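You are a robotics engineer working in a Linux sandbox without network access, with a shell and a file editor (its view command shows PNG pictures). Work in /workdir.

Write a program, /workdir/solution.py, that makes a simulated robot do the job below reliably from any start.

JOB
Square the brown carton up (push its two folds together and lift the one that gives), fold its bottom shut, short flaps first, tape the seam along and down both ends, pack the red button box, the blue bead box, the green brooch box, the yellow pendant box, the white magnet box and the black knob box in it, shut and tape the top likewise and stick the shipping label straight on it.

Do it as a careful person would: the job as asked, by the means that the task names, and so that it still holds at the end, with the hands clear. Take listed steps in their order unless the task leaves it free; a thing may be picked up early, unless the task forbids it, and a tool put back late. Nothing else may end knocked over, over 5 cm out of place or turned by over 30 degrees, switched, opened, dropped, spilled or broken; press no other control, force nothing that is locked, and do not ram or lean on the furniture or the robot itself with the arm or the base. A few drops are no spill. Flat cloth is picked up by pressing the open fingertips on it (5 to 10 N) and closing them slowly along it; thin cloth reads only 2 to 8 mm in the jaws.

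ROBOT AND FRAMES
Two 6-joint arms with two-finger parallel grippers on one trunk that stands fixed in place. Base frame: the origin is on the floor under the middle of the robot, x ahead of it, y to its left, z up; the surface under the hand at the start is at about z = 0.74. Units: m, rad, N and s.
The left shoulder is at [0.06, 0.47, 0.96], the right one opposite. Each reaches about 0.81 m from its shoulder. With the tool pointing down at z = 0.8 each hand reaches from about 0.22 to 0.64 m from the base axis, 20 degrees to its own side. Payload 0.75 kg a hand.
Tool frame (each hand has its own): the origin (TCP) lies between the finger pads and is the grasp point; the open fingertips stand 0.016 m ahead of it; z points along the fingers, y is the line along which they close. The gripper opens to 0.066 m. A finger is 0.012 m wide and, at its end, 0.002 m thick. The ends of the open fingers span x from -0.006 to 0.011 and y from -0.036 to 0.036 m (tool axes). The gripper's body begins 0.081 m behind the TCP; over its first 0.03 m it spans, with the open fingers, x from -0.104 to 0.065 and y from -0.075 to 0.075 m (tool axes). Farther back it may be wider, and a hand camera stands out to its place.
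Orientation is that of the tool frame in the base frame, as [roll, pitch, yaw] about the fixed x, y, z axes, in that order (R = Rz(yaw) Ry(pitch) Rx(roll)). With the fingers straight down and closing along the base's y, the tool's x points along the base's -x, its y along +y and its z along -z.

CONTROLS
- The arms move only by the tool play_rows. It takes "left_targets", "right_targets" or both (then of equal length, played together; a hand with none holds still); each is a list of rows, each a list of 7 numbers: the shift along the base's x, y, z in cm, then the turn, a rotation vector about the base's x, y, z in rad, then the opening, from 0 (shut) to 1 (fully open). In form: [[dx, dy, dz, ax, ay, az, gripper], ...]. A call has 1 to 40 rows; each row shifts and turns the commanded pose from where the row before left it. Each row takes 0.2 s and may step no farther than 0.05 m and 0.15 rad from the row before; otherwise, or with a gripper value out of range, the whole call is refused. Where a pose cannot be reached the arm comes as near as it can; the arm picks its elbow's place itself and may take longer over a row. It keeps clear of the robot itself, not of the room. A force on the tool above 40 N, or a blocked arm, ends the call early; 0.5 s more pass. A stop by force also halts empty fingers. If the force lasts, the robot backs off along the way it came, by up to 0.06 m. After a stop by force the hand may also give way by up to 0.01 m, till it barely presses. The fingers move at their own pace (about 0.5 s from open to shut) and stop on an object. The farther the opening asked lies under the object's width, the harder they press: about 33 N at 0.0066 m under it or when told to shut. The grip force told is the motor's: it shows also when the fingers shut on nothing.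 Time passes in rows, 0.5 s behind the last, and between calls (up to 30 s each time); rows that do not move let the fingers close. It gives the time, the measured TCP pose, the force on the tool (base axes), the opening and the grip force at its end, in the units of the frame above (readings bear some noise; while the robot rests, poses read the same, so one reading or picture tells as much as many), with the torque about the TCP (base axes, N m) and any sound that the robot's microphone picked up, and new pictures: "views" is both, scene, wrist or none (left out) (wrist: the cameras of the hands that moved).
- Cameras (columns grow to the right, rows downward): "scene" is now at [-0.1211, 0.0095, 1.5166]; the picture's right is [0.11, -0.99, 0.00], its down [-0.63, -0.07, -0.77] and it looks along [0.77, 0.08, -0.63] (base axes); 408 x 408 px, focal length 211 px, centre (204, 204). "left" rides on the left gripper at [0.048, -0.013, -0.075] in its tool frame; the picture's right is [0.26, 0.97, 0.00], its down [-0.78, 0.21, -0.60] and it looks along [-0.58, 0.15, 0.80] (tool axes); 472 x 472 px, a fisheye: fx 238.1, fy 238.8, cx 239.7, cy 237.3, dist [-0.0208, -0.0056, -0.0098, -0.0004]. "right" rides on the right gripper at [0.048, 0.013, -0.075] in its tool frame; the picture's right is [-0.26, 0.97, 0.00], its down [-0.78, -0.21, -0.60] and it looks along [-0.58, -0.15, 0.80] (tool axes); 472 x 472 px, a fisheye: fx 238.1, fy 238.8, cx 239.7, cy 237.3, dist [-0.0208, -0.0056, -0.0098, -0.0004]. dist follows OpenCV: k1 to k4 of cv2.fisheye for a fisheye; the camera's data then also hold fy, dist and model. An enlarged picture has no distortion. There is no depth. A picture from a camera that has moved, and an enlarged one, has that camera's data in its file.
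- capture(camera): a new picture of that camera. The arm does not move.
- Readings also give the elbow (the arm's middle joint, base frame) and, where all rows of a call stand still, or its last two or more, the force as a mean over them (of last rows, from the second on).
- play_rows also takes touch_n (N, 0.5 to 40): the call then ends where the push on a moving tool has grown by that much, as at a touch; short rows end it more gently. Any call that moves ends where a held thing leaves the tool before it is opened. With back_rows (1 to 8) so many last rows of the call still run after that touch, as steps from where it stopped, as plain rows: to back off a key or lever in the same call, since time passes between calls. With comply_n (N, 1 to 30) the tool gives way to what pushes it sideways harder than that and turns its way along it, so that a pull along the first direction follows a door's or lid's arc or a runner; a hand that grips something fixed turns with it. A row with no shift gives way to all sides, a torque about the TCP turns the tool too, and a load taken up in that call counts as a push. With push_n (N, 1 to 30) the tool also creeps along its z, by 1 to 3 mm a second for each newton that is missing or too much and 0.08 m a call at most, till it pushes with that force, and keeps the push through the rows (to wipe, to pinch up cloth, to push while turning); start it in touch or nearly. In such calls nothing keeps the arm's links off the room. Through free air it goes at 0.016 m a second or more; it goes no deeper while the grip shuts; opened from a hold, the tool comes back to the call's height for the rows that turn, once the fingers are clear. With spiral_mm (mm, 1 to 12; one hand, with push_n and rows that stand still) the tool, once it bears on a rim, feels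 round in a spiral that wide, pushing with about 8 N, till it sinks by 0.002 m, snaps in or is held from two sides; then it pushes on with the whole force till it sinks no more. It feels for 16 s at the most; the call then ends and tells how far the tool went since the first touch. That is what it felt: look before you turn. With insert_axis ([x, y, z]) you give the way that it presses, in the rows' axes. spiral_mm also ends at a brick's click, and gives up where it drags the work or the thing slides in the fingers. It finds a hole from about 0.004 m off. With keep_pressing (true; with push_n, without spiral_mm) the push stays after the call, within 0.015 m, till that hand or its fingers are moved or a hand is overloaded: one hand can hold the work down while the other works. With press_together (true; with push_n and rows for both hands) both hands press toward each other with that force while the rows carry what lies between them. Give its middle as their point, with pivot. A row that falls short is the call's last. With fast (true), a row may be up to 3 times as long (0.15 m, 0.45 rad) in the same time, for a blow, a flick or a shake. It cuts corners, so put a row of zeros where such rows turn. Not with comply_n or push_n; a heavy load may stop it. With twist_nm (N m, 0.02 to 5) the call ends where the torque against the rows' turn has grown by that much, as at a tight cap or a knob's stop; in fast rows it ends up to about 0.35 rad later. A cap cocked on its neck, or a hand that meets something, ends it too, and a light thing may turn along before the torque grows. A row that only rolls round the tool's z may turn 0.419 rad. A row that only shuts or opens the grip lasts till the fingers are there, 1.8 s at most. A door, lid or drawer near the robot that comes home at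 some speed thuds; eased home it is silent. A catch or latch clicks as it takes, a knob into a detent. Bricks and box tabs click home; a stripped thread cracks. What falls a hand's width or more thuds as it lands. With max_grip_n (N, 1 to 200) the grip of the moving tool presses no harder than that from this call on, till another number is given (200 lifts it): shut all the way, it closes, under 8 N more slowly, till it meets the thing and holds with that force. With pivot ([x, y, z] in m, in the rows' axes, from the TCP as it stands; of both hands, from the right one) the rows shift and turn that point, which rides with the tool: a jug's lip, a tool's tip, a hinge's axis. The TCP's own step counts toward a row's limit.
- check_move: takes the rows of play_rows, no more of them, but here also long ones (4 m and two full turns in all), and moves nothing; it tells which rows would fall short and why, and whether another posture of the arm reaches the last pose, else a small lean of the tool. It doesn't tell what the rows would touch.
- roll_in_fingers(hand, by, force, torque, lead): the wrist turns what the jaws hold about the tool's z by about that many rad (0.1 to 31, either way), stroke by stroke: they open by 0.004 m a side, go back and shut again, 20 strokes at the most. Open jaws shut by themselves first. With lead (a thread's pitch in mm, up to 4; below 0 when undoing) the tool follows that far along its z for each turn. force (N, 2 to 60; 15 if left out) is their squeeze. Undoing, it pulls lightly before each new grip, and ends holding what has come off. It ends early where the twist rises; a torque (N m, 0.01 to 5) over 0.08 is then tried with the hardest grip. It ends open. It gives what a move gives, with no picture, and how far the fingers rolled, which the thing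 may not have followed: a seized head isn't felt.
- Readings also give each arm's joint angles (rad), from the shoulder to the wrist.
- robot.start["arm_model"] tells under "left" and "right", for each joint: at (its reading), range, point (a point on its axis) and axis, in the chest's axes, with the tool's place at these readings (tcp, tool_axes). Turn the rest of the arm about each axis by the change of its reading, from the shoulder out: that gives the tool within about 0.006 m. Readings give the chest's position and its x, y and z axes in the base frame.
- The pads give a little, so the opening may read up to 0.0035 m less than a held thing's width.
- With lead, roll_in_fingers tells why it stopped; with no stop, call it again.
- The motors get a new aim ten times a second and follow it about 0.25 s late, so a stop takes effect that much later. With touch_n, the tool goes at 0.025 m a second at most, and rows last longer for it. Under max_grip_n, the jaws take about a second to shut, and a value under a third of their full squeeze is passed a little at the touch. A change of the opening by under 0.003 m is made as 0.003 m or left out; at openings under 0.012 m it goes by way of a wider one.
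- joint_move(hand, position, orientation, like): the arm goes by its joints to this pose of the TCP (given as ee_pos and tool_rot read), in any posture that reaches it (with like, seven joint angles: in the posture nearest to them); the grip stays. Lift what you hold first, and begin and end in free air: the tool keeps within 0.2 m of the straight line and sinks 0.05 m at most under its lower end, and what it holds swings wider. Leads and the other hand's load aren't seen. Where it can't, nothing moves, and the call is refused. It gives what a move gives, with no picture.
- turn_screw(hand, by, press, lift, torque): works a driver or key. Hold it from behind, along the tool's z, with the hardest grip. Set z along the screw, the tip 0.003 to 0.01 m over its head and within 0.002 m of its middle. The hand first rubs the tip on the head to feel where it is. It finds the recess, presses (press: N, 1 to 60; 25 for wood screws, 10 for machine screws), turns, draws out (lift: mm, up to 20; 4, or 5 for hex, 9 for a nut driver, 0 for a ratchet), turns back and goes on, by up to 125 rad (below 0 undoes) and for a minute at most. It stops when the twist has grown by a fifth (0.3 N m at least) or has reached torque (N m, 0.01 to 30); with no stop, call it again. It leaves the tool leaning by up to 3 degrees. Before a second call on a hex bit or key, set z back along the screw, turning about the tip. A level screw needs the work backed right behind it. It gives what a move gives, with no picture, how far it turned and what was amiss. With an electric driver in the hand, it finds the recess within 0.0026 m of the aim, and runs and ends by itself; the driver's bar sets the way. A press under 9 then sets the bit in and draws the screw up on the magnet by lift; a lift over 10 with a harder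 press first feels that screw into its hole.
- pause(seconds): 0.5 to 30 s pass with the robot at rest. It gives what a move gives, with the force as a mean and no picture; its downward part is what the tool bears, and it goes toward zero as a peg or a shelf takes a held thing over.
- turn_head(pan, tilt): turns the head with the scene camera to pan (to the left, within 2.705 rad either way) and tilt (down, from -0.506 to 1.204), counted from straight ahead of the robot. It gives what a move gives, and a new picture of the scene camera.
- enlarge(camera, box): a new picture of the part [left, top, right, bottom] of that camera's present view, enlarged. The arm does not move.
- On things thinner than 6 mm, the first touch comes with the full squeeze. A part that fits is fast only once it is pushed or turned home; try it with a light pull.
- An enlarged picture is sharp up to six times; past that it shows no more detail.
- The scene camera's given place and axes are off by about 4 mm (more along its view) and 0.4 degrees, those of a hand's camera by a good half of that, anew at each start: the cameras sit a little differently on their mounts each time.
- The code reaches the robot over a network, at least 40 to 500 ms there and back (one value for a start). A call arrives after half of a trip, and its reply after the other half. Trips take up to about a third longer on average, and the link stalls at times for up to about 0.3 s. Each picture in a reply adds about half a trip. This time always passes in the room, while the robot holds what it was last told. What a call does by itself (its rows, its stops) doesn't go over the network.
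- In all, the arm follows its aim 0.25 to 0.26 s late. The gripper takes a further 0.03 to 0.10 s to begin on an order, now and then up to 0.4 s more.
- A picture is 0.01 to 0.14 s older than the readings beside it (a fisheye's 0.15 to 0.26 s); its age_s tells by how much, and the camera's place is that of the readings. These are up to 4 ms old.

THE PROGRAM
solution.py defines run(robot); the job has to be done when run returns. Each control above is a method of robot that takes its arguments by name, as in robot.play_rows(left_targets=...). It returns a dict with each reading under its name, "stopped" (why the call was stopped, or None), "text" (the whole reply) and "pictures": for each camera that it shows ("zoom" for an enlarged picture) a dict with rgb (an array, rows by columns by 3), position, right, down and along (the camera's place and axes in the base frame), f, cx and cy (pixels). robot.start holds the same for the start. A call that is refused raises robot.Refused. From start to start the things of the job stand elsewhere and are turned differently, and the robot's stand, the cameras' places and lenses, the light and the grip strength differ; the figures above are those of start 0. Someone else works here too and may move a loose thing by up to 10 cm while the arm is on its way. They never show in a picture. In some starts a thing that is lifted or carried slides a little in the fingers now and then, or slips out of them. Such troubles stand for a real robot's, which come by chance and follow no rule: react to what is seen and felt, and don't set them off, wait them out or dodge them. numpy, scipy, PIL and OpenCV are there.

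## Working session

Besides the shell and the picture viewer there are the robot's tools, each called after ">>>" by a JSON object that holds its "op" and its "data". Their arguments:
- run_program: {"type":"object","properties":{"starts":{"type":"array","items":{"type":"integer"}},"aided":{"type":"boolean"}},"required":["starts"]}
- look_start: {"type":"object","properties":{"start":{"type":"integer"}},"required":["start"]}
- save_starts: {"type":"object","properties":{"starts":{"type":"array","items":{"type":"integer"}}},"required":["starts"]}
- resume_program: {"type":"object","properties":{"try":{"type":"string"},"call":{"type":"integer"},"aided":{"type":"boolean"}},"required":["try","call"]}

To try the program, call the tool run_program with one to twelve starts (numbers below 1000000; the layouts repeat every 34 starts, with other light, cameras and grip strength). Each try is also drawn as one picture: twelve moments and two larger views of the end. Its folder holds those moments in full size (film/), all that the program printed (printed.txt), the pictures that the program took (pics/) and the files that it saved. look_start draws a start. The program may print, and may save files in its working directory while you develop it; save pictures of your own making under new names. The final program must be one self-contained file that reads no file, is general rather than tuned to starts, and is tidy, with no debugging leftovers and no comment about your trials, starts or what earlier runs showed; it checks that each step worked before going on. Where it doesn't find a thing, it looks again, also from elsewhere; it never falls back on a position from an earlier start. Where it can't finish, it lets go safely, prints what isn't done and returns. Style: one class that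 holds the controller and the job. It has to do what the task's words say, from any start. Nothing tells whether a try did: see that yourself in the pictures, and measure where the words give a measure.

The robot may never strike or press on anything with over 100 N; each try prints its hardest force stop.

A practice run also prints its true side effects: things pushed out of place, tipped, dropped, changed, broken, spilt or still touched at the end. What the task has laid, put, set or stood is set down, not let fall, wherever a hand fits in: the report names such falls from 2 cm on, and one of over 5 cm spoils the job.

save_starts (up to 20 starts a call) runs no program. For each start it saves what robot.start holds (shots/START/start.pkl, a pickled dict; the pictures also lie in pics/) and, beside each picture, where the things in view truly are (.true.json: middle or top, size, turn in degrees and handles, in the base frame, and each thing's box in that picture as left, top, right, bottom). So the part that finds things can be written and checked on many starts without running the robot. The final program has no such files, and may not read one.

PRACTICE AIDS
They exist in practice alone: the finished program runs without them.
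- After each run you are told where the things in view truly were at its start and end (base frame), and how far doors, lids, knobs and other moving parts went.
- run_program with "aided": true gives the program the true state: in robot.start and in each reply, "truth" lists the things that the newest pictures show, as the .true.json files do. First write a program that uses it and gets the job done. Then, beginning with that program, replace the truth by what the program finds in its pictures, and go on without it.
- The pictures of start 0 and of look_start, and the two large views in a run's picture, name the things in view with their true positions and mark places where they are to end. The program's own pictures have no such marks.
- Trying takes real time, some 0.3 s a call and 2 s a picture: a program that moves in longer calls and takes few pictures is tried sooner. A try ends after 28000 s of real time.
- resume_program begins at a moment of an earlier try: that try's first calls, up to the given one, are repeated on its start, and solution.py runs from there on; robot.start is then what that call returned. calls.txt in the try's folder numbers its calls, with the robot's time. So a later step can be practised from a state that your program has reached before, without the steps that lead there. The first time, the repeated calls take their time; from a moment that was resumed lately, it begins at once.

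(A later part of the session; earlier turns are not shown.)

View /workdir/v.png

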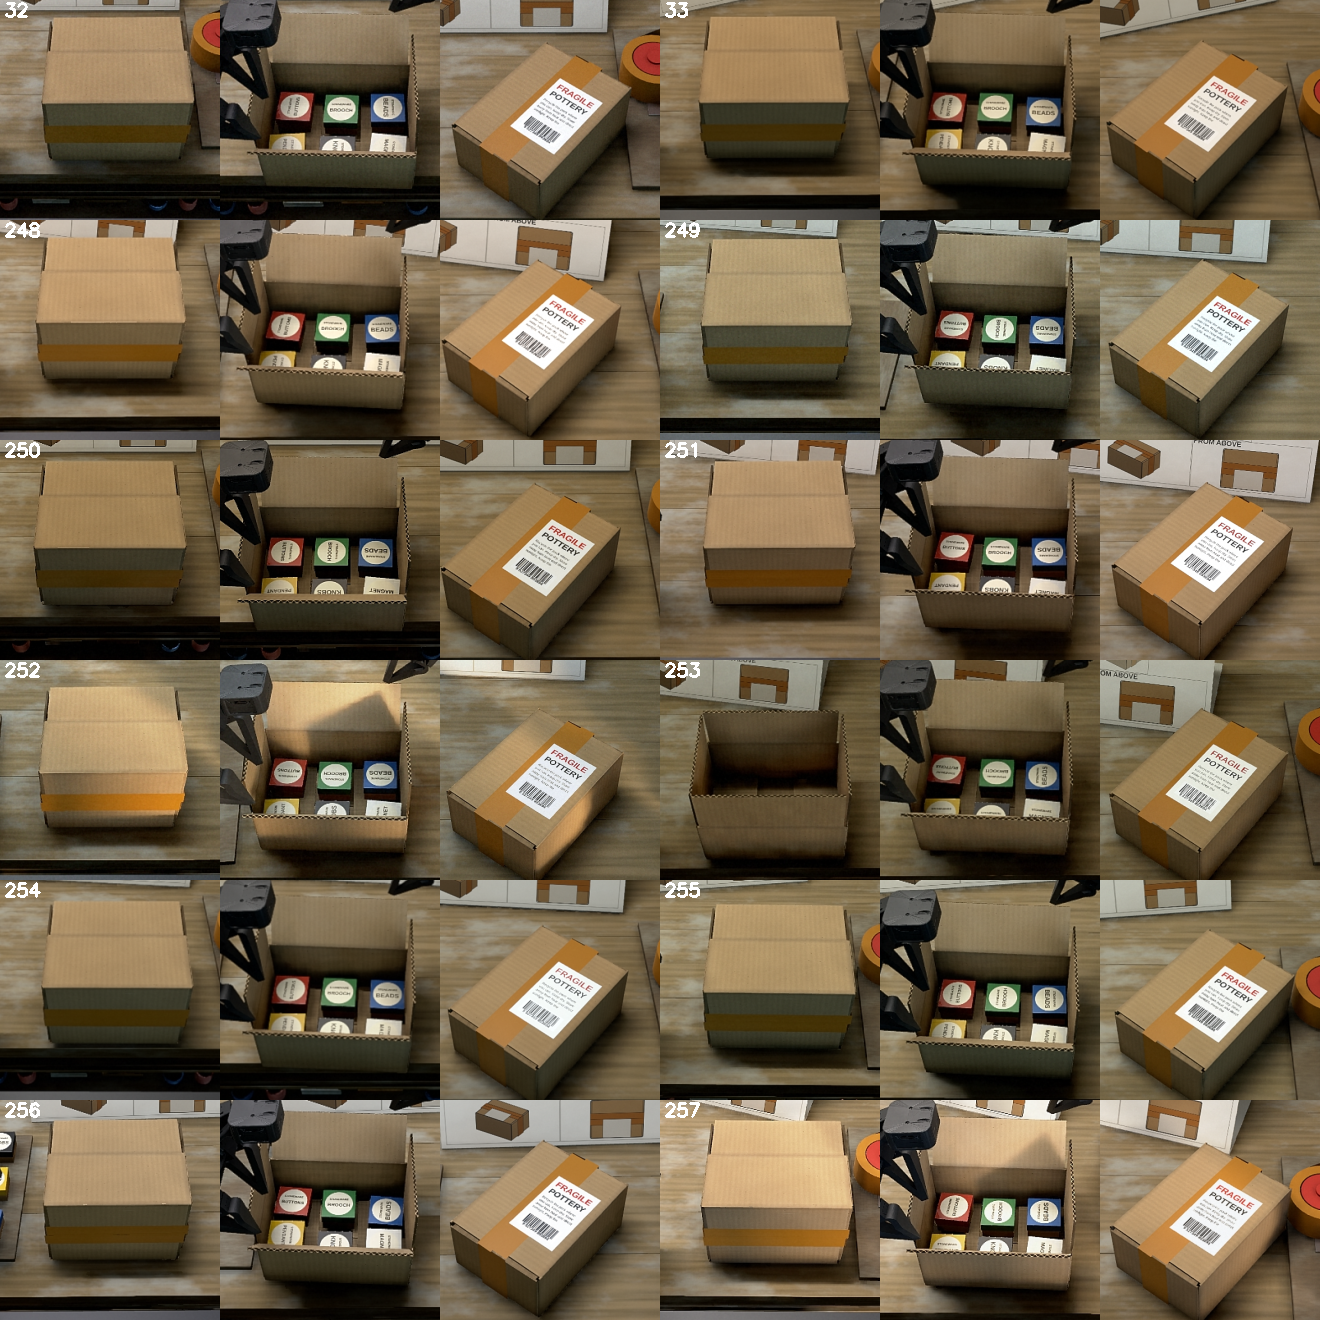

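```bash
cd /workdir && cat dev/allz.py; head -5 runs/110_start256/calls.txt; grep -n -i -E "stop|left the|force" runs/110_start*/calls.txt | head; ls runs/110_start256/pics/*.png | wc -l; ls runs/110_start256/pics/ | grep png | sed 's/.png//' | tr '\n' ' '
```

```text
import sys,glob,cv2,numpy as np,os
run='/workdir/runs/'+sys.argv[1]; lo=int(sys.argv[2]); hi=int(sys.argv[3]); S=int(sys.argv[4]) if len(sys.argv)>4 else 130
n=lambda p:int(os.path.basename(p).split('_')[0])
P=[p for p in sorted(glob.glob(run+'/pics/*.png'),key=n) if lo<=n(p)<=hi]
C=1320//S
ims=[]
for p in P:
    im=cv2.resize(cv2.imread(p),(S,S),interpolation=cv2.INTER_AREA); cv2.putText(im,str(n(p)),(2,13),0,.45,(255,255,255),2); ims.append(im)
ims+= [ims[0]*0]*(-len(ims)%C)
cv2.imwrite('/workdir/v.png',np.vstack([np.hstack(ims[i:i+C]) for i in range(0,len(ims),C)]))
1 4.8 s play_rows
2 6.2 s turn_head
3 6.7 s enlarge
4 7.1 s enlarge
5 7.6 s enlarge
139
000_left 000_right 000_scene 002_scene 003_zoom 004_zoom 005_zoom 006_zoom 010_left 012_right 016_left 018_right 022_left 024_right 028_left 030_right 034_left 036_right 040_left 042_right 046_left 048_right 052_left 054_right 057_zoom 059_zoom 060_zoom 061_zoom 063_zoom 064_zoom 065_zoom 066_zoom 068_zoom 071_zoom 077_zoom 079_zoom 089_zoom 097_zoom 100_zoom 111_zoom 117_zoom 143_zoom 145_zoom 152_zoom 154_zoom 161_zoom 164_right 171_right 179_right 182_zoom 184_right 208_right 209_zoom 224_zoom 234_zoom 244_right 251_right 258_right 261_zoom 263_right 286_right 287_zoom 302_zoom 313_zoom 323_right 329_right 337_right 339_zoom 341_right 363_right 364_zoom 379_zoom 380_zoom 388_zoom 395_zoom 397_zoom 403_zoom 405_zoom 413_zoom 415_zoom 420_zoom 423_left 429_zoom 439_left 446_zoom 456_left 464_zoom 473_left 480_zoom 491_left 498_zoom 508_left 515_zoom 524_zoom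 532_zoom 537_zoom 558_zoom 560_zoom 565_zoom 567_zoom 574_zoom 578_right 584_right 591_right 593_zoom 595_right 619_right 620_zoom 634_zoom 644_zoom 653_right 659_right 667_right 669_zoom 671_right 694_right 695_zoom 708_zoom 709_zoom 719_zoom 728_right 735_right 742_right 744_zoom 746_right 768_right 769_zoom 780_zoom 781_zoom 789_zoom 794_zoom 796_zoom 805_zoom 808_zoom 810_zoom 820_zoom 821_zoom 830_zoom 831_zoom 
```

View /workdir/runs/110_start256/film.png

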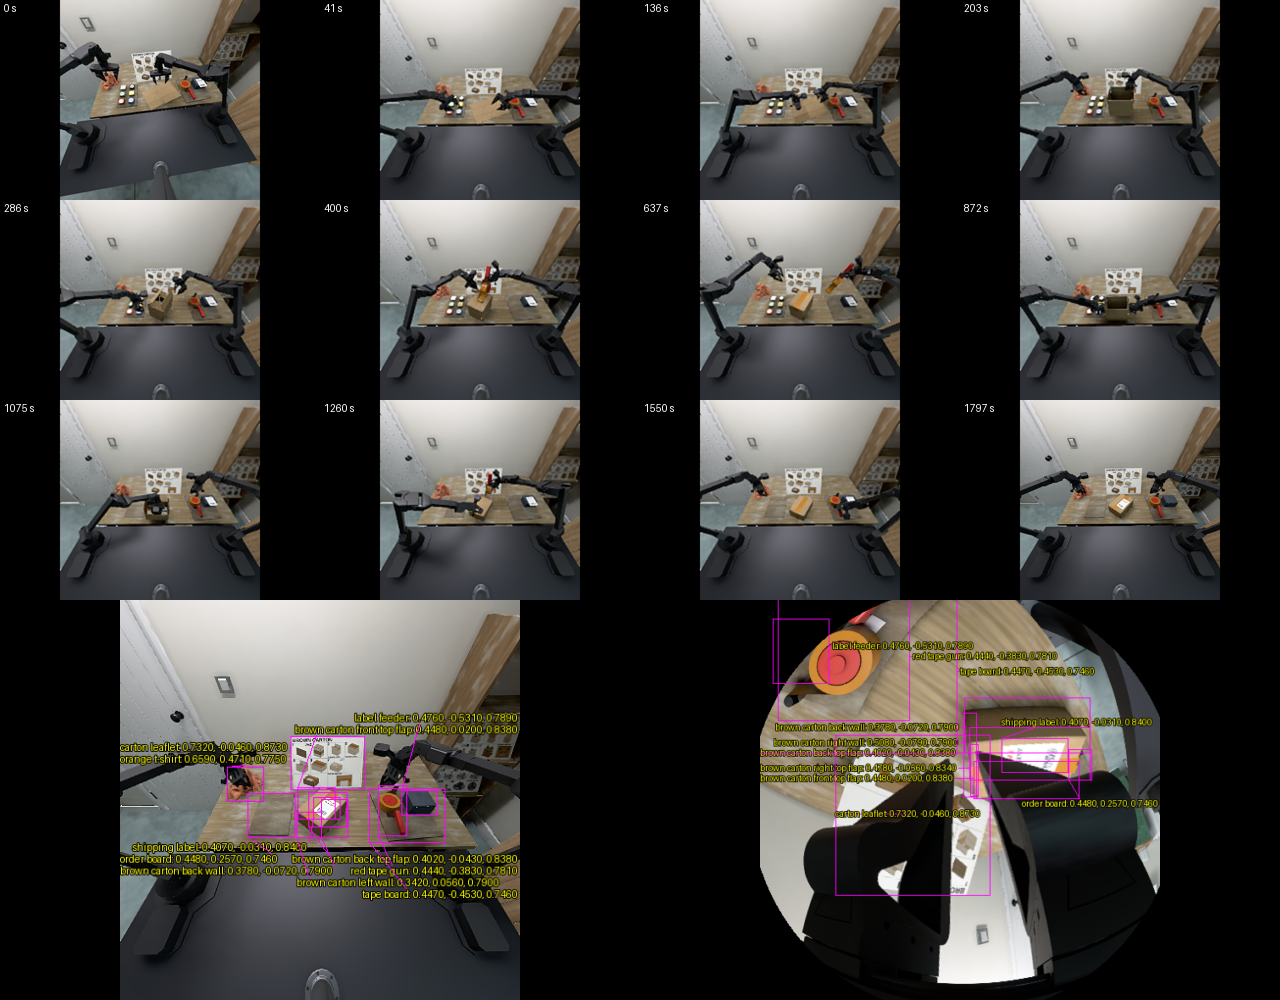

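```bash
cd /workdir && cat dev/mo.py; python3 dev/mo.py 110_start256 260 5 182 184 208 209 224 261 263 286 287 302 339 341 363 364 379 593 595 619 620 634 669 671 694 695 708 744 746 768 769 780
```

```text
import sys,cv2,numpy as np
run='/workdir/runs/'+sys.argv[1]; S=int(sys.argv[2]); C=int(sys.argv[3])
ims=[]
for n in sys.argv[4:]:
    import glob
    p=glob.glob(f'{run}/pics/{n}_*.png')[0] if '/' not in n else '/workdir/runs/'+n
    im=cv2.resize(cv2.imread(p),(S,S),interpolation=cv2.INTER_AREA); cv2.putText(im,n[-20:],(4,16),0,.55,(255,255,255),2); ims.append(im)
while len(ims)%C: ims.append(ims[0]*0)
cv2.imwrite('/workdir/v.png',np.vstack([np.hstack(ims[i:i+C]) for i in range(0,len(ims),C)]))
```

View /workdir/v.png

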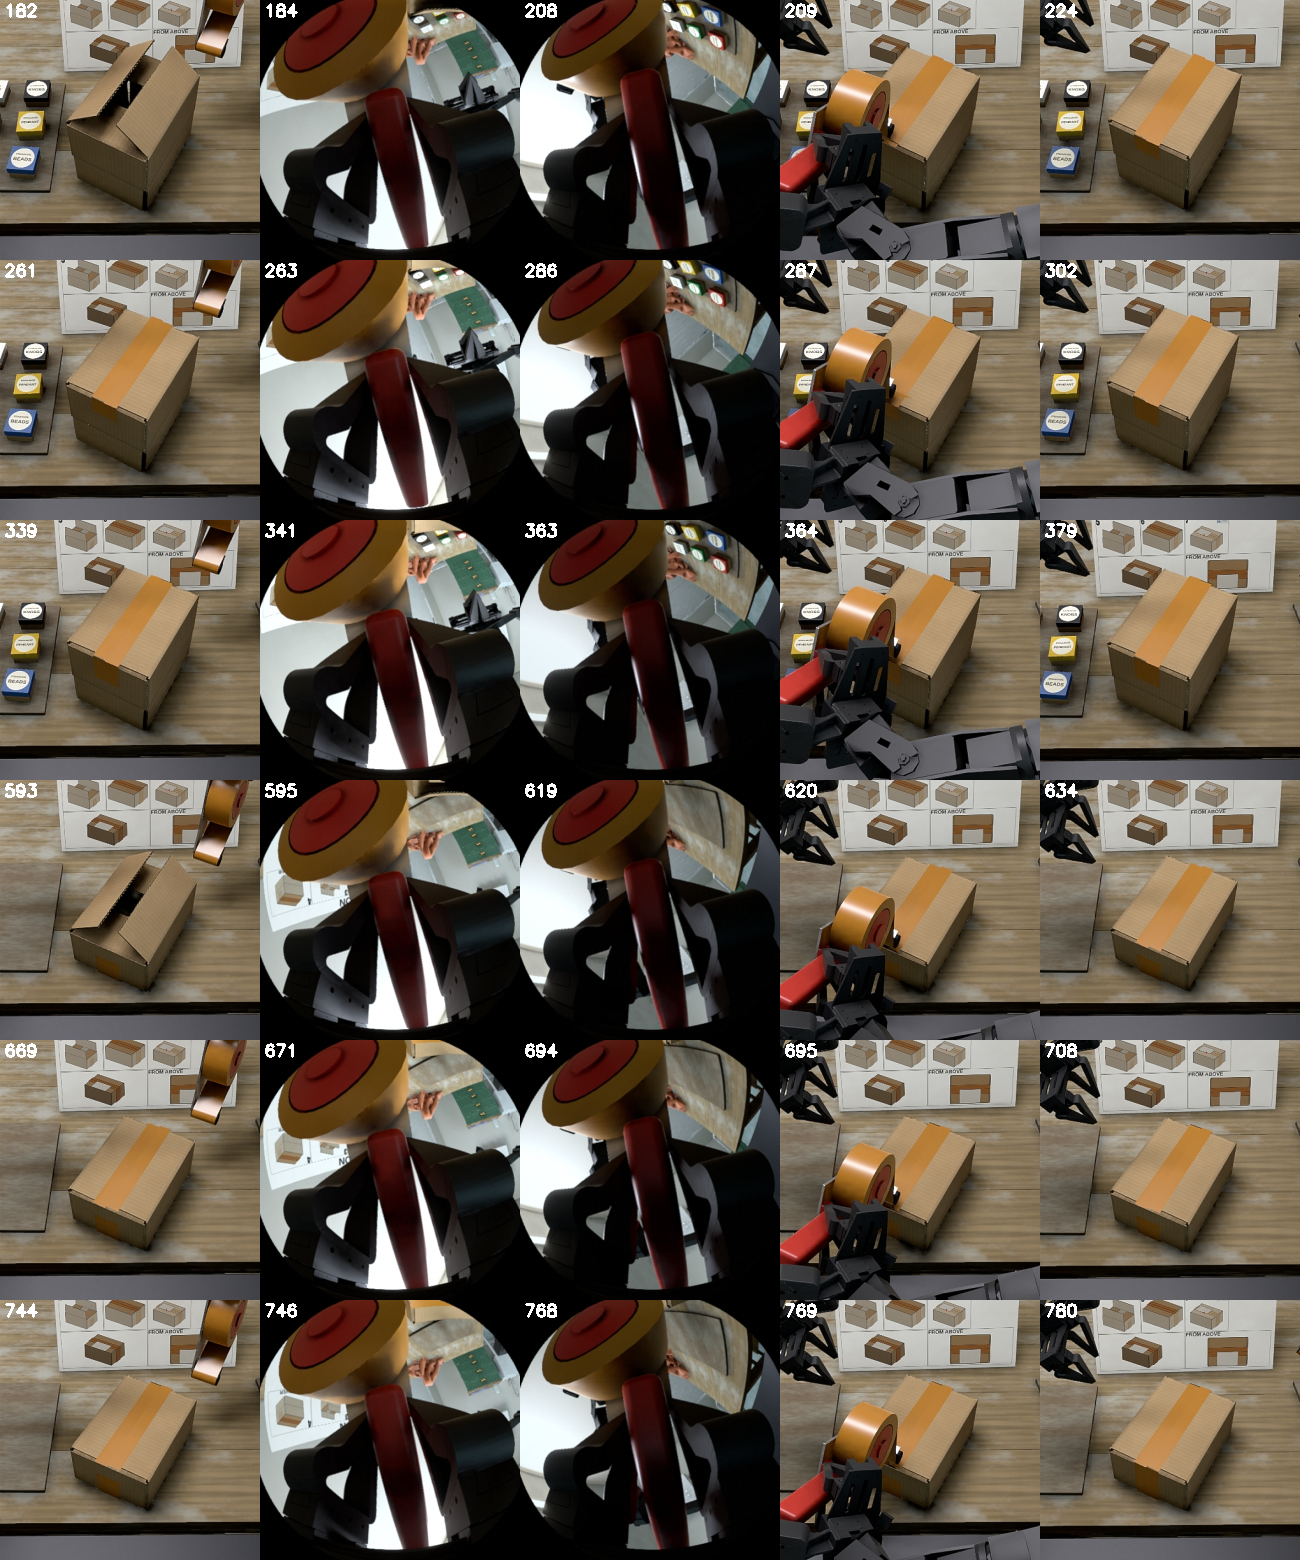

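```bash
cd /workdir && sed -n 403,600p src/f_job.py
```

```text
    def recover_gun(self, leeway):
        """Bring the fallen gun back to its board and roll it right side up there, a part of the way with each grip.

        Its nose sags in such a grip, so it is lifted high and laid down nose first."""
        for _ in range(6):
            if self.gun.lost_at is not None:
                self.find_fallen(self.gun, RIGHT)
            if (norm(self.gun.centre - self.gun_home.centre) < 0.043 * leeway
                    and norm(turn_of(axes_of(self.gun) @ axes_of(self.gun_home).T)) < 0.38 * leeway):
                return
            if not self.plan_regrip():
                self.shift_carton(self.packing_spot, 90)
            if not (plan := self.plan_regrip()):
                break
            (start, tool, opening), (end, end_tool, _), goal = plan
            self.travel(right=(start - 0.07 * tool[:, 2], tool, opening))
            self.gun.lost_at = self.gun.centre
            self.grip_gun(start, tool, opening)
            self.move(right=(start + 0.17 * UP + 0.04 * self.inward(RIGHT), None, None))
            self.travel(right=(end + 0.17 * UP + 0.06 * axes_of(goal)[:, 0], end_tool, 0))
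            self.push(right=[(end + lift * UP, None, None) for lift in (0.06, 0.004)])
            self.gun = changed(goal, lost_at=goal.centre)
            self.note_held_gun(None)
            self.withdraw(RIGHT, 1, 0.1)
            self.move(right=(self.arms[RIGHT].position + 0.08 * UP, None, None))
        raise RuntimeError('the tape gun has slipped out and cannot be taken up again')

    def settle_gun(self):
        """If the gun has sagged in the fingers, push it back with the left hand while it hangs nose down."""
        wanted = GUN_LEAN[self.carton.stance]
        grip = vec(0.4, -0.03, 1.19)

        def finger(off):
            return tip(grip + rot_z(55) @ vec(0.02 + off, -0.024, -0.108), aim(-100, 60), 0)

        for further in (0.0, 0.006, 0.012, None):
            self.find_held_gun()
            if np.degrees(np.arcsin(self.held_gun.axes[2, 0])) < wanted + 6:
                return
            if further is not None:
                self.travel(right=(grip, aim(55, 90 - wanted), 0))
                self.travel(left=finger(0.08))
                self.push(left=finger(-further), step=0.008, hold=1)
                self.move(left=finger(0.08))
                self.travel(right=self.gun_swing()[1])
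        raise RuntimeError('the tape gun sits askew in the hand')

    def gun_swing(self):
        """Waypoints on which the gun turns between lying level and hanging nose down."""
        y = min(self.gun_home.centre[1], self.spot[1] - 0.25)
        return (vec(0.46, y, 1.0), aim(45, 45, -80), 0), (vec(0.48, y + 0.05, 1.12), aim(55, 65), 0)

    def note_held_gun(self, held):
        arm, self.held_gun = self.arms[RIGHT], held
        arm.laden, arm.load = bool(held), gun_blocks(held.origin, held.axes) if held else []

    def return_gun(self):
        def home(lift):
            return self.holding_gun(self.gun_home.centre + lift * UP, axes_of(self.gun_home) @ rot_y(-3))

        self.travel(right=[*self.gun_swing()[::-1], home(0.09), home(0.02)])
        self.push(right=home(0.002))
        self.gun, self.gun_home = self.gun_home, None
        self.note_held_gun(None)
        self.withdraw(RIGHT, 0.7, 0.045)
        self.move(right=(self.arms[RIGHT].position + 0.06 * UP, None, None))

    def roller_at(self, along, height, tilt, aside=0.0, twist=0.0):
        """Waypoint that puts the gun's roller over the seam, with the nose down and tilted back.

        A twist tilts the hand farther than the gun, which presses the roller on."""
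        u, v = level_axes(self.carton.phi)
        nose = -cos(tilt) * UP - sin(tilt) * u
        axes = np.c_[nose, np.cross(-v, nose), -v]
        position, tool, _ = self.holding_gun(self.on_top(along, aside, height) - axes @ GUN_ROLLER, axes)
        return position, turned(-np.radians(twist) * v) @ tool, 0

    def roll(self, *places):
        self.push(right=[self.roller_at(*place) for place in places], step=0.006, turn=0.06)

    def press_on_wall(self, along, height, tilt, twist, give):
        """Twist the roller onto an end wall till the arm gives by so much; returns the twist that this takes."""
        arm, roller = self.arms[RIGHT], self.held_gun.origin + self.held_gun.axes @ GUN_ROLLER
        for _ in range(3):
            self.roll((along, height, tilt, 0, twist))
            position, tool = self.pose(RIGHT)
            lack = give - abs((arm.position - position + (arm.axes - tool) @ roller) @ level_axes(self.carton.phi)[0])
            if lack < 0.001:
                break
            twist += np.sign(along) * min(4, 700 * lack)
        return twist

    def on_top(self, along, aside, height):
        u, v = level_axes(self.carton.phi)
        return self.carton.centre + along * u + aside * v + (RIM[self.carton.stance] + 0.003 + height) * UP

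    def hold_top(self, along, aside, heading, lean, opening=1):
        tool = aim(self.carton.phi + heading, lean)
        self.travel(left=tip(self.on_top(along, aside, 0.08), tool, opening))
        self.arrive(left=tip(self.on_top(along, aside, 0.06), tool, opening))
        self.push(left=tip(self.on_top(along, aside, -0.011), tool, opening), step=0.008)

    def let_go_of_top(self):
        self.move(left=[(self.arms[LEFT].position + 0.05 * UP, None, None),
                        tip(self.on_top(0.02, 0.15, 0.09), aim(self.carton.phi + 120, 35), 1)])

    def lay_tape(self):
        """Roll one strip up the far end, along the seam and down the near end, and tear it off.

        The left hand holds the carton down, always out of the gun's way. Tape is heard to rip
        off the roll as it is laid, and to snap where it is cut."""
        self.fetch_gun()
        self.settle_gun()
        self.approach_carton(lambda: (None, self.roller_at(-0.15, 0.03, -8, -0.07)))
        if not self.carton_at(self.spot, TAPING_HEADING, 2):
            raise RuntimeError('the carton has left its place')
        self.find_held_gun()
        self.hold_top(0.07, 0, 180, 30)
        self.carton = changed(self.carton, flaps=[90] * 4)
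        # The gun swings in from the wrist; stretched out any farther, the shoulder could not raise it again.
        self.move(right=[self.roller_at(-0.135, -0.02, -1, -0.01), self.roller_at(-0.135, -0.06, -1)], step=0.015)
        self.move(right=self.roller_at(-0.127, -0.049, -2.5), step=0.004)
        self.heard = ''
        twist = self.press_on_wall(-0.088, -0.045, -8, 0, 0.024)
        self.roll((-0.088, -0.032, -8, 0, twist))
        started, self.heard = 'rip' in self.heard, ''
        self.roll((-0.088, -0.004, -8, 0, twist), (-0.09, 0.022, -8))
        self.move(right=self.roller_at(-0.097, 0.018, -8))
        snug = self.width(RIGHT)
        self.roll((-0.097, -0.018, -10, -0.005), (-0.01, -0.018, -12, -0.005))
        # Pressed down, the gun twists and prises the jaws apart, and its roller runs ahead by as much.
        end = 0.093 - 9 * np.clip(self.width(RIGHT) - snug, 0, 0.003)
        self.let_go_of_top()
        self.hold_top(-0.055, 0.057, 102, 47, 0)
        self.roll((0.05, -0.018, -12, -0.005), (end, -0.018, -5, -0.005))
        self.move(right=[self.roller_at(end, 0.018, -5)] + [self.roller_at(0.105, 0.018, t) for t in (15, 35, 59)])
        self.let_go_of_top()
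        with suppress(RuntimeError):
            self.find_held_gun()
        self.find_carton()
        self.hold_top(-0.03, 0.01, 120, 35)
        self.arrive(right=[self.roller_at(0.128, 0.015, 59), self.roller_at(0.128, -0.024, 59)], step=0.008)
        twist = self.press_on_wall(0.109, -0.032, 57, 10, 0.016)
        self.roll((0.109, -0.04, 57, 0, twist))
        whole = 'snap' not in self.heard
        self.roll((0.109, -0.056, 57, 0, twist))
        self.move(right=[self.roller_at(*place) for place in (
            (0.116, -0.054, 57), (0.133, -0.048, 56, -0.03), (0.145, -0.035, 52, -0.09), (0.135, 0.04, 30, -0.13),
            (0.05, 0.1, 0, -0.15))], step=0.015)
        self.let_go_of_top()
        self.travel(right=self.gun_swing()[1])
        self.find_carton()
        if not (started and whole and self.tape_is_on()):
            raise RuntimeError('the tape does not cover the seam and both ends')

    # ------------------------------------------------------------ turning the carton over

    def roll_over(self, spot, depth, height, overhang, hold_at, **outcome):
        """Lift the carton by its end walls and tip it a quarter turn toward the robot, onto a spot.

        Depth and height include the open flaps, which put its middle `overhang` behind that of the walls.
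        The hands turn only till the carton tips on by itself."""
        def fingers(angle, off, lift=0.0):
            t = min(1, angle / 50)
            facing = rot_z((self.carton.phi - 90) * (1 - t))
            start = self.carton.centre + overhang * level_axes(self.carton.phi)[1]
            behind = t * (depth * cos(max(angle, 50)) + height * (1 - sin(max(angle, 50)))) / 2
            middle = (start + t * (spot - start)
                      + vec(behind, 0, TABLE + (depth * sin(angle) + height * cos(angle)) / 2 + lift))
            return [tip(middle + facing @ rot_y(-angle) @ vec(hold_at[0], s * (0.11 + off), hold_at[1]),
                        facing @ rot_y(45 - min(angle, 55)) @ aim(-90 * s, 35, -90 * s), 0) for s in (1, -1)]

        self.approach_carton(lambda: fingers(0, 0.05, 0.04))
        self.arrive(*fingers(0, 0.02))
        self.push(*fingers(0, -0.008), step=0.008, hold=1)
        try:
            self.push_both([fingers(angle, -0.008, 0.015) for angle in (0, 15, 30, 45, 55)])
            self.push_both([fingers(angle, -0.008, (75 - angle) / 5000) for angle in (60, 70, 80, 90)], step=0.008)
            self.move_both([fingers(90, 0.025), fingers(90, 0.06, 0.06)])
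        finally:
            self.carton = changed(self.carton, phi=90, **outcome)
        self.find_carton(slack=0.04, theta_slack=3)

    def lay_on_side(self):
        if self.carton.stance == INVERTED:
            self.shift_carton(self.spot, 90)
            self.roll_over(self.spot, WIDTH, HEIGHT + FLAP + CARD, 0, (0.03, 0.026),
                           stance=LYING, centre=self.spot - vec(FLAP / 2, 0, 0))

    def set_upright(self):
        if self.carton.stance == LYING:
            self.roll_over(self.packing_spot, HEIGHT + FLAP + CARD, WIDTH, FLAP / 2, (-0.004, 0.045),
                           stance=UPRIGHT, centre=self.packing_spot, theta=180 - self.carton.theta, flaps=[0] * 4)

    # ------------------------------------------------------------ packing

    def spread_flaps(self):
        """Bend the long flaps outward to make room for the hand."""
```

```bash
cd /workdir && python3 dev/mo.py 110_start256 260 5 161 234 313 574 644 719 781 789 794 796 805 808 810 820 831; for s in 33 254 257 252; do echo $s; ls runs/110_start$s/pics/ | grep png | sed 's/.png//; s/_zoom//; s/_right/r/; s/_left/l/' | tail -n +25 | tr '\n' ' '; echo; done
```

```text
33
058 060 061 063 064 065 066 068 069 072 078 080 089 093 095 106 110 112 122 130 132 142 148 173 175 182 184 192 196r 202r 205 207r 229r 230 244 245 253 259 262 269 271 279 281 287 290l 297 307l 315 325l 332 342l 349 359l 365 376l 382 392 400 405 427 429 435 437 444 447r 454r 456 458r 479r 480 494 495 502 508 510 516 520 523 533 534 544 545 
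254
058 060 061 063 064 065 066 068 069 072 078 080 090 098 101 113 120 133 136 144 150 174 176 183 185 193 196r 204r 212r 220r 222 224r 248r 249 262 263 271 277 279 287 289 295 298 304 307l 314 324l 330 341l 343 346l 352 362l 368 379l 386 396l 403 412 420 426 448 450 456 458 465 468r 475r 477 479r 500r 501 513 514 522 528 530 536 539 542 554 555 564 565 
257
058 060 061 062 064 065 066 067 068 072 078 080 086 088 098 102 104 113 117 119 129 137 139 151 157 180 182 189 191 198 201r 209r 211 213r 234r 235 249 250 258 264 266 273 275 281 284 290 293l 301 311l 319 329l 336 347l 349 352l 360 370l 387 389 390 393l 396l 400l 406 416l 423 432 440 447 468 471 477 479 486 489r 496r 498 500r 522r 523 536 537 545 551 553 560 563 566 577 578 587 588 
252
058 060 061 062 064 065 066 067 068 072 078 080 090 098 101 112 118 142 145 151 154 162 165r 173r 175 177r 200r 201 214 215 223 230 232 238 240 247 249 256 259l 266 277l 283 294l 301 312l 319 330l 336 346l 353 362 371 376 399 401 407 410 416 419r 425r 428 430r 451r 452 464 465 473 479 481 488 492 495 505 506 516 517 
```

View /workdir/v.png

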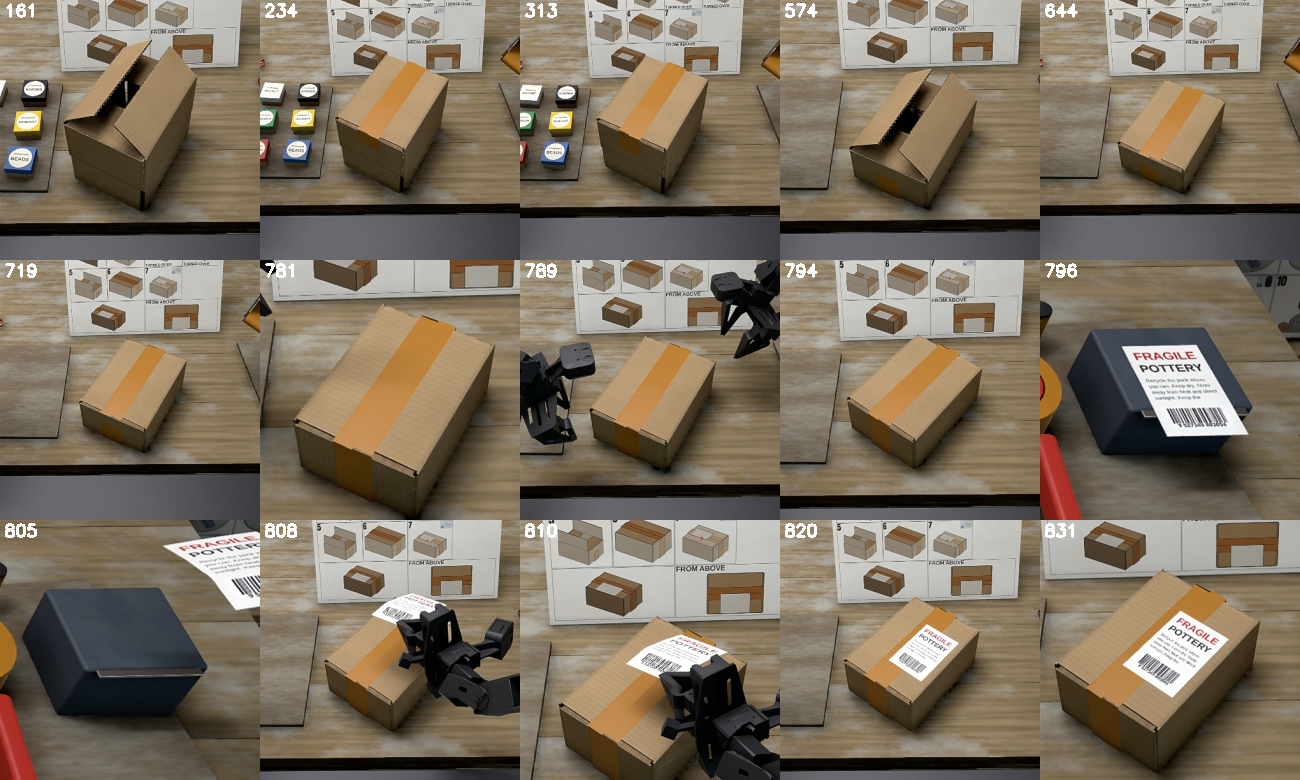

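```bash
cd /workdir && ls runs/110_start253/pics/ | grep png | sed 's/.png//; s/_zoom//; s/_right/r/; s/_left/l/' | tail -n +25 | tr '\n' ' '; python3 - <<'E'
import cv2,glob,numpy as np
sel={'33':'089 093 095 106 110 112 122 130 132 142 148 173','254':'113 120 133 136 144 150 196 204 212 220 341 343 346 352','257':'086 088 098 102 104 113 117 119 129 137 139 151 347 349 352 360 370 387 389 390 393 396 400 406 416 423'}
ims=[]
for r,ns in sel.items():
    for n in ns.split():
        p=glob.glob(f'runs/110_start{r}/pics/{n}_*.png')[0]
        im=cv2.resize(cv2.imread(p),(190,190),interpolation=cv2.INTER_AREA); cv2.putText(im,r+':'+n,(3,15),0,.5,(255,255,255),2); ims.append(im)
ims+=[ims[0]*0]*(-len(ims)%8)
cv2.imwrite('v.png',np.vstack([np.hstack(ims[i:i+8]) for i in range(0,len(ims),8)]))
E
```

```text
058 060 061 062 064 065 066 067 069 072 078 080 090 098 101 112 119 142 145 150 152 161 164r 173r 175 177r 199r 200 214 215 223 229 232 238 240 248 250 256 259 265 268l 276 285l 293 303l 310 319l 326 336l 343 354l 361 371 379 385 408 410 416 418 425 428r 436r 438 440r 461r 462 475 476 483 490 492 498 501 504 516 517 526 527 
```

View /workdir/v.png

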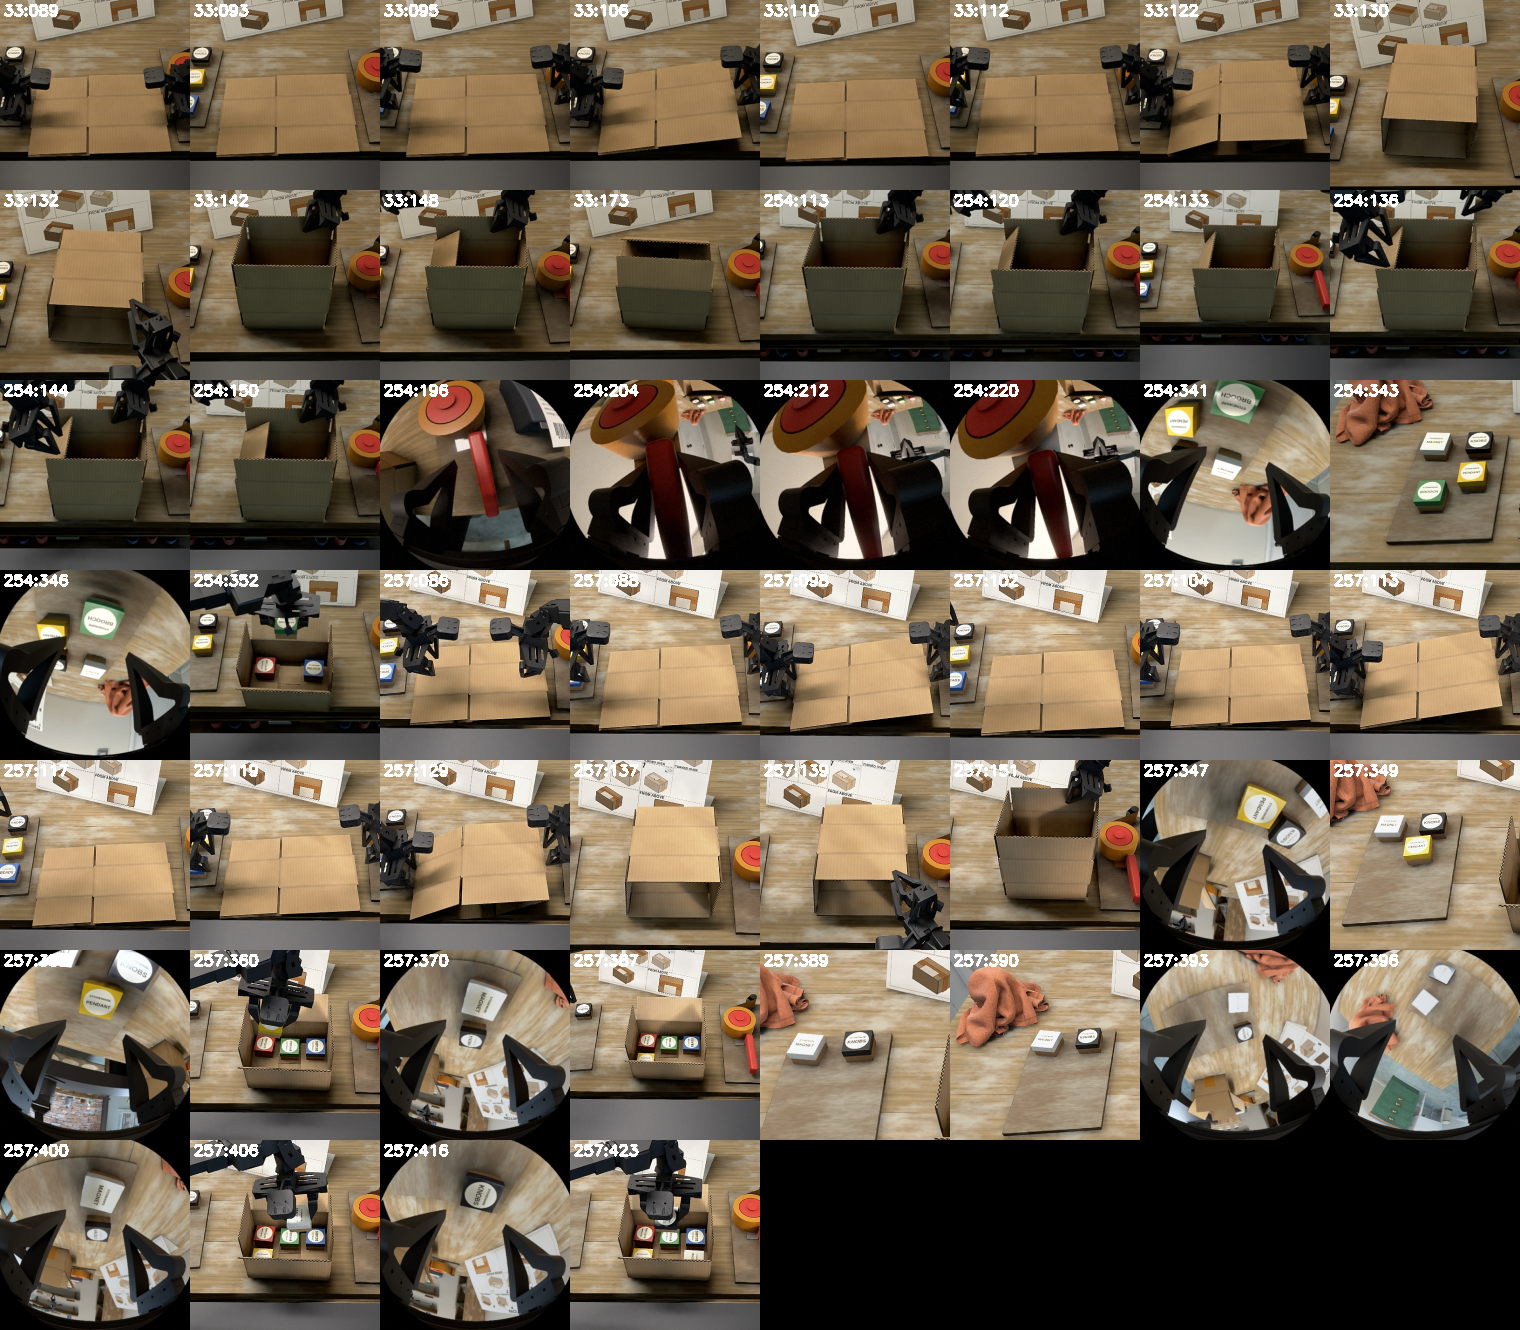

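```bash
cd /workdir && python3 dev/mo.py 110_start253 260 4 214 215 238 240 && cmp solution.py /tmp/final_110.py && echo same
```

```text
same
```

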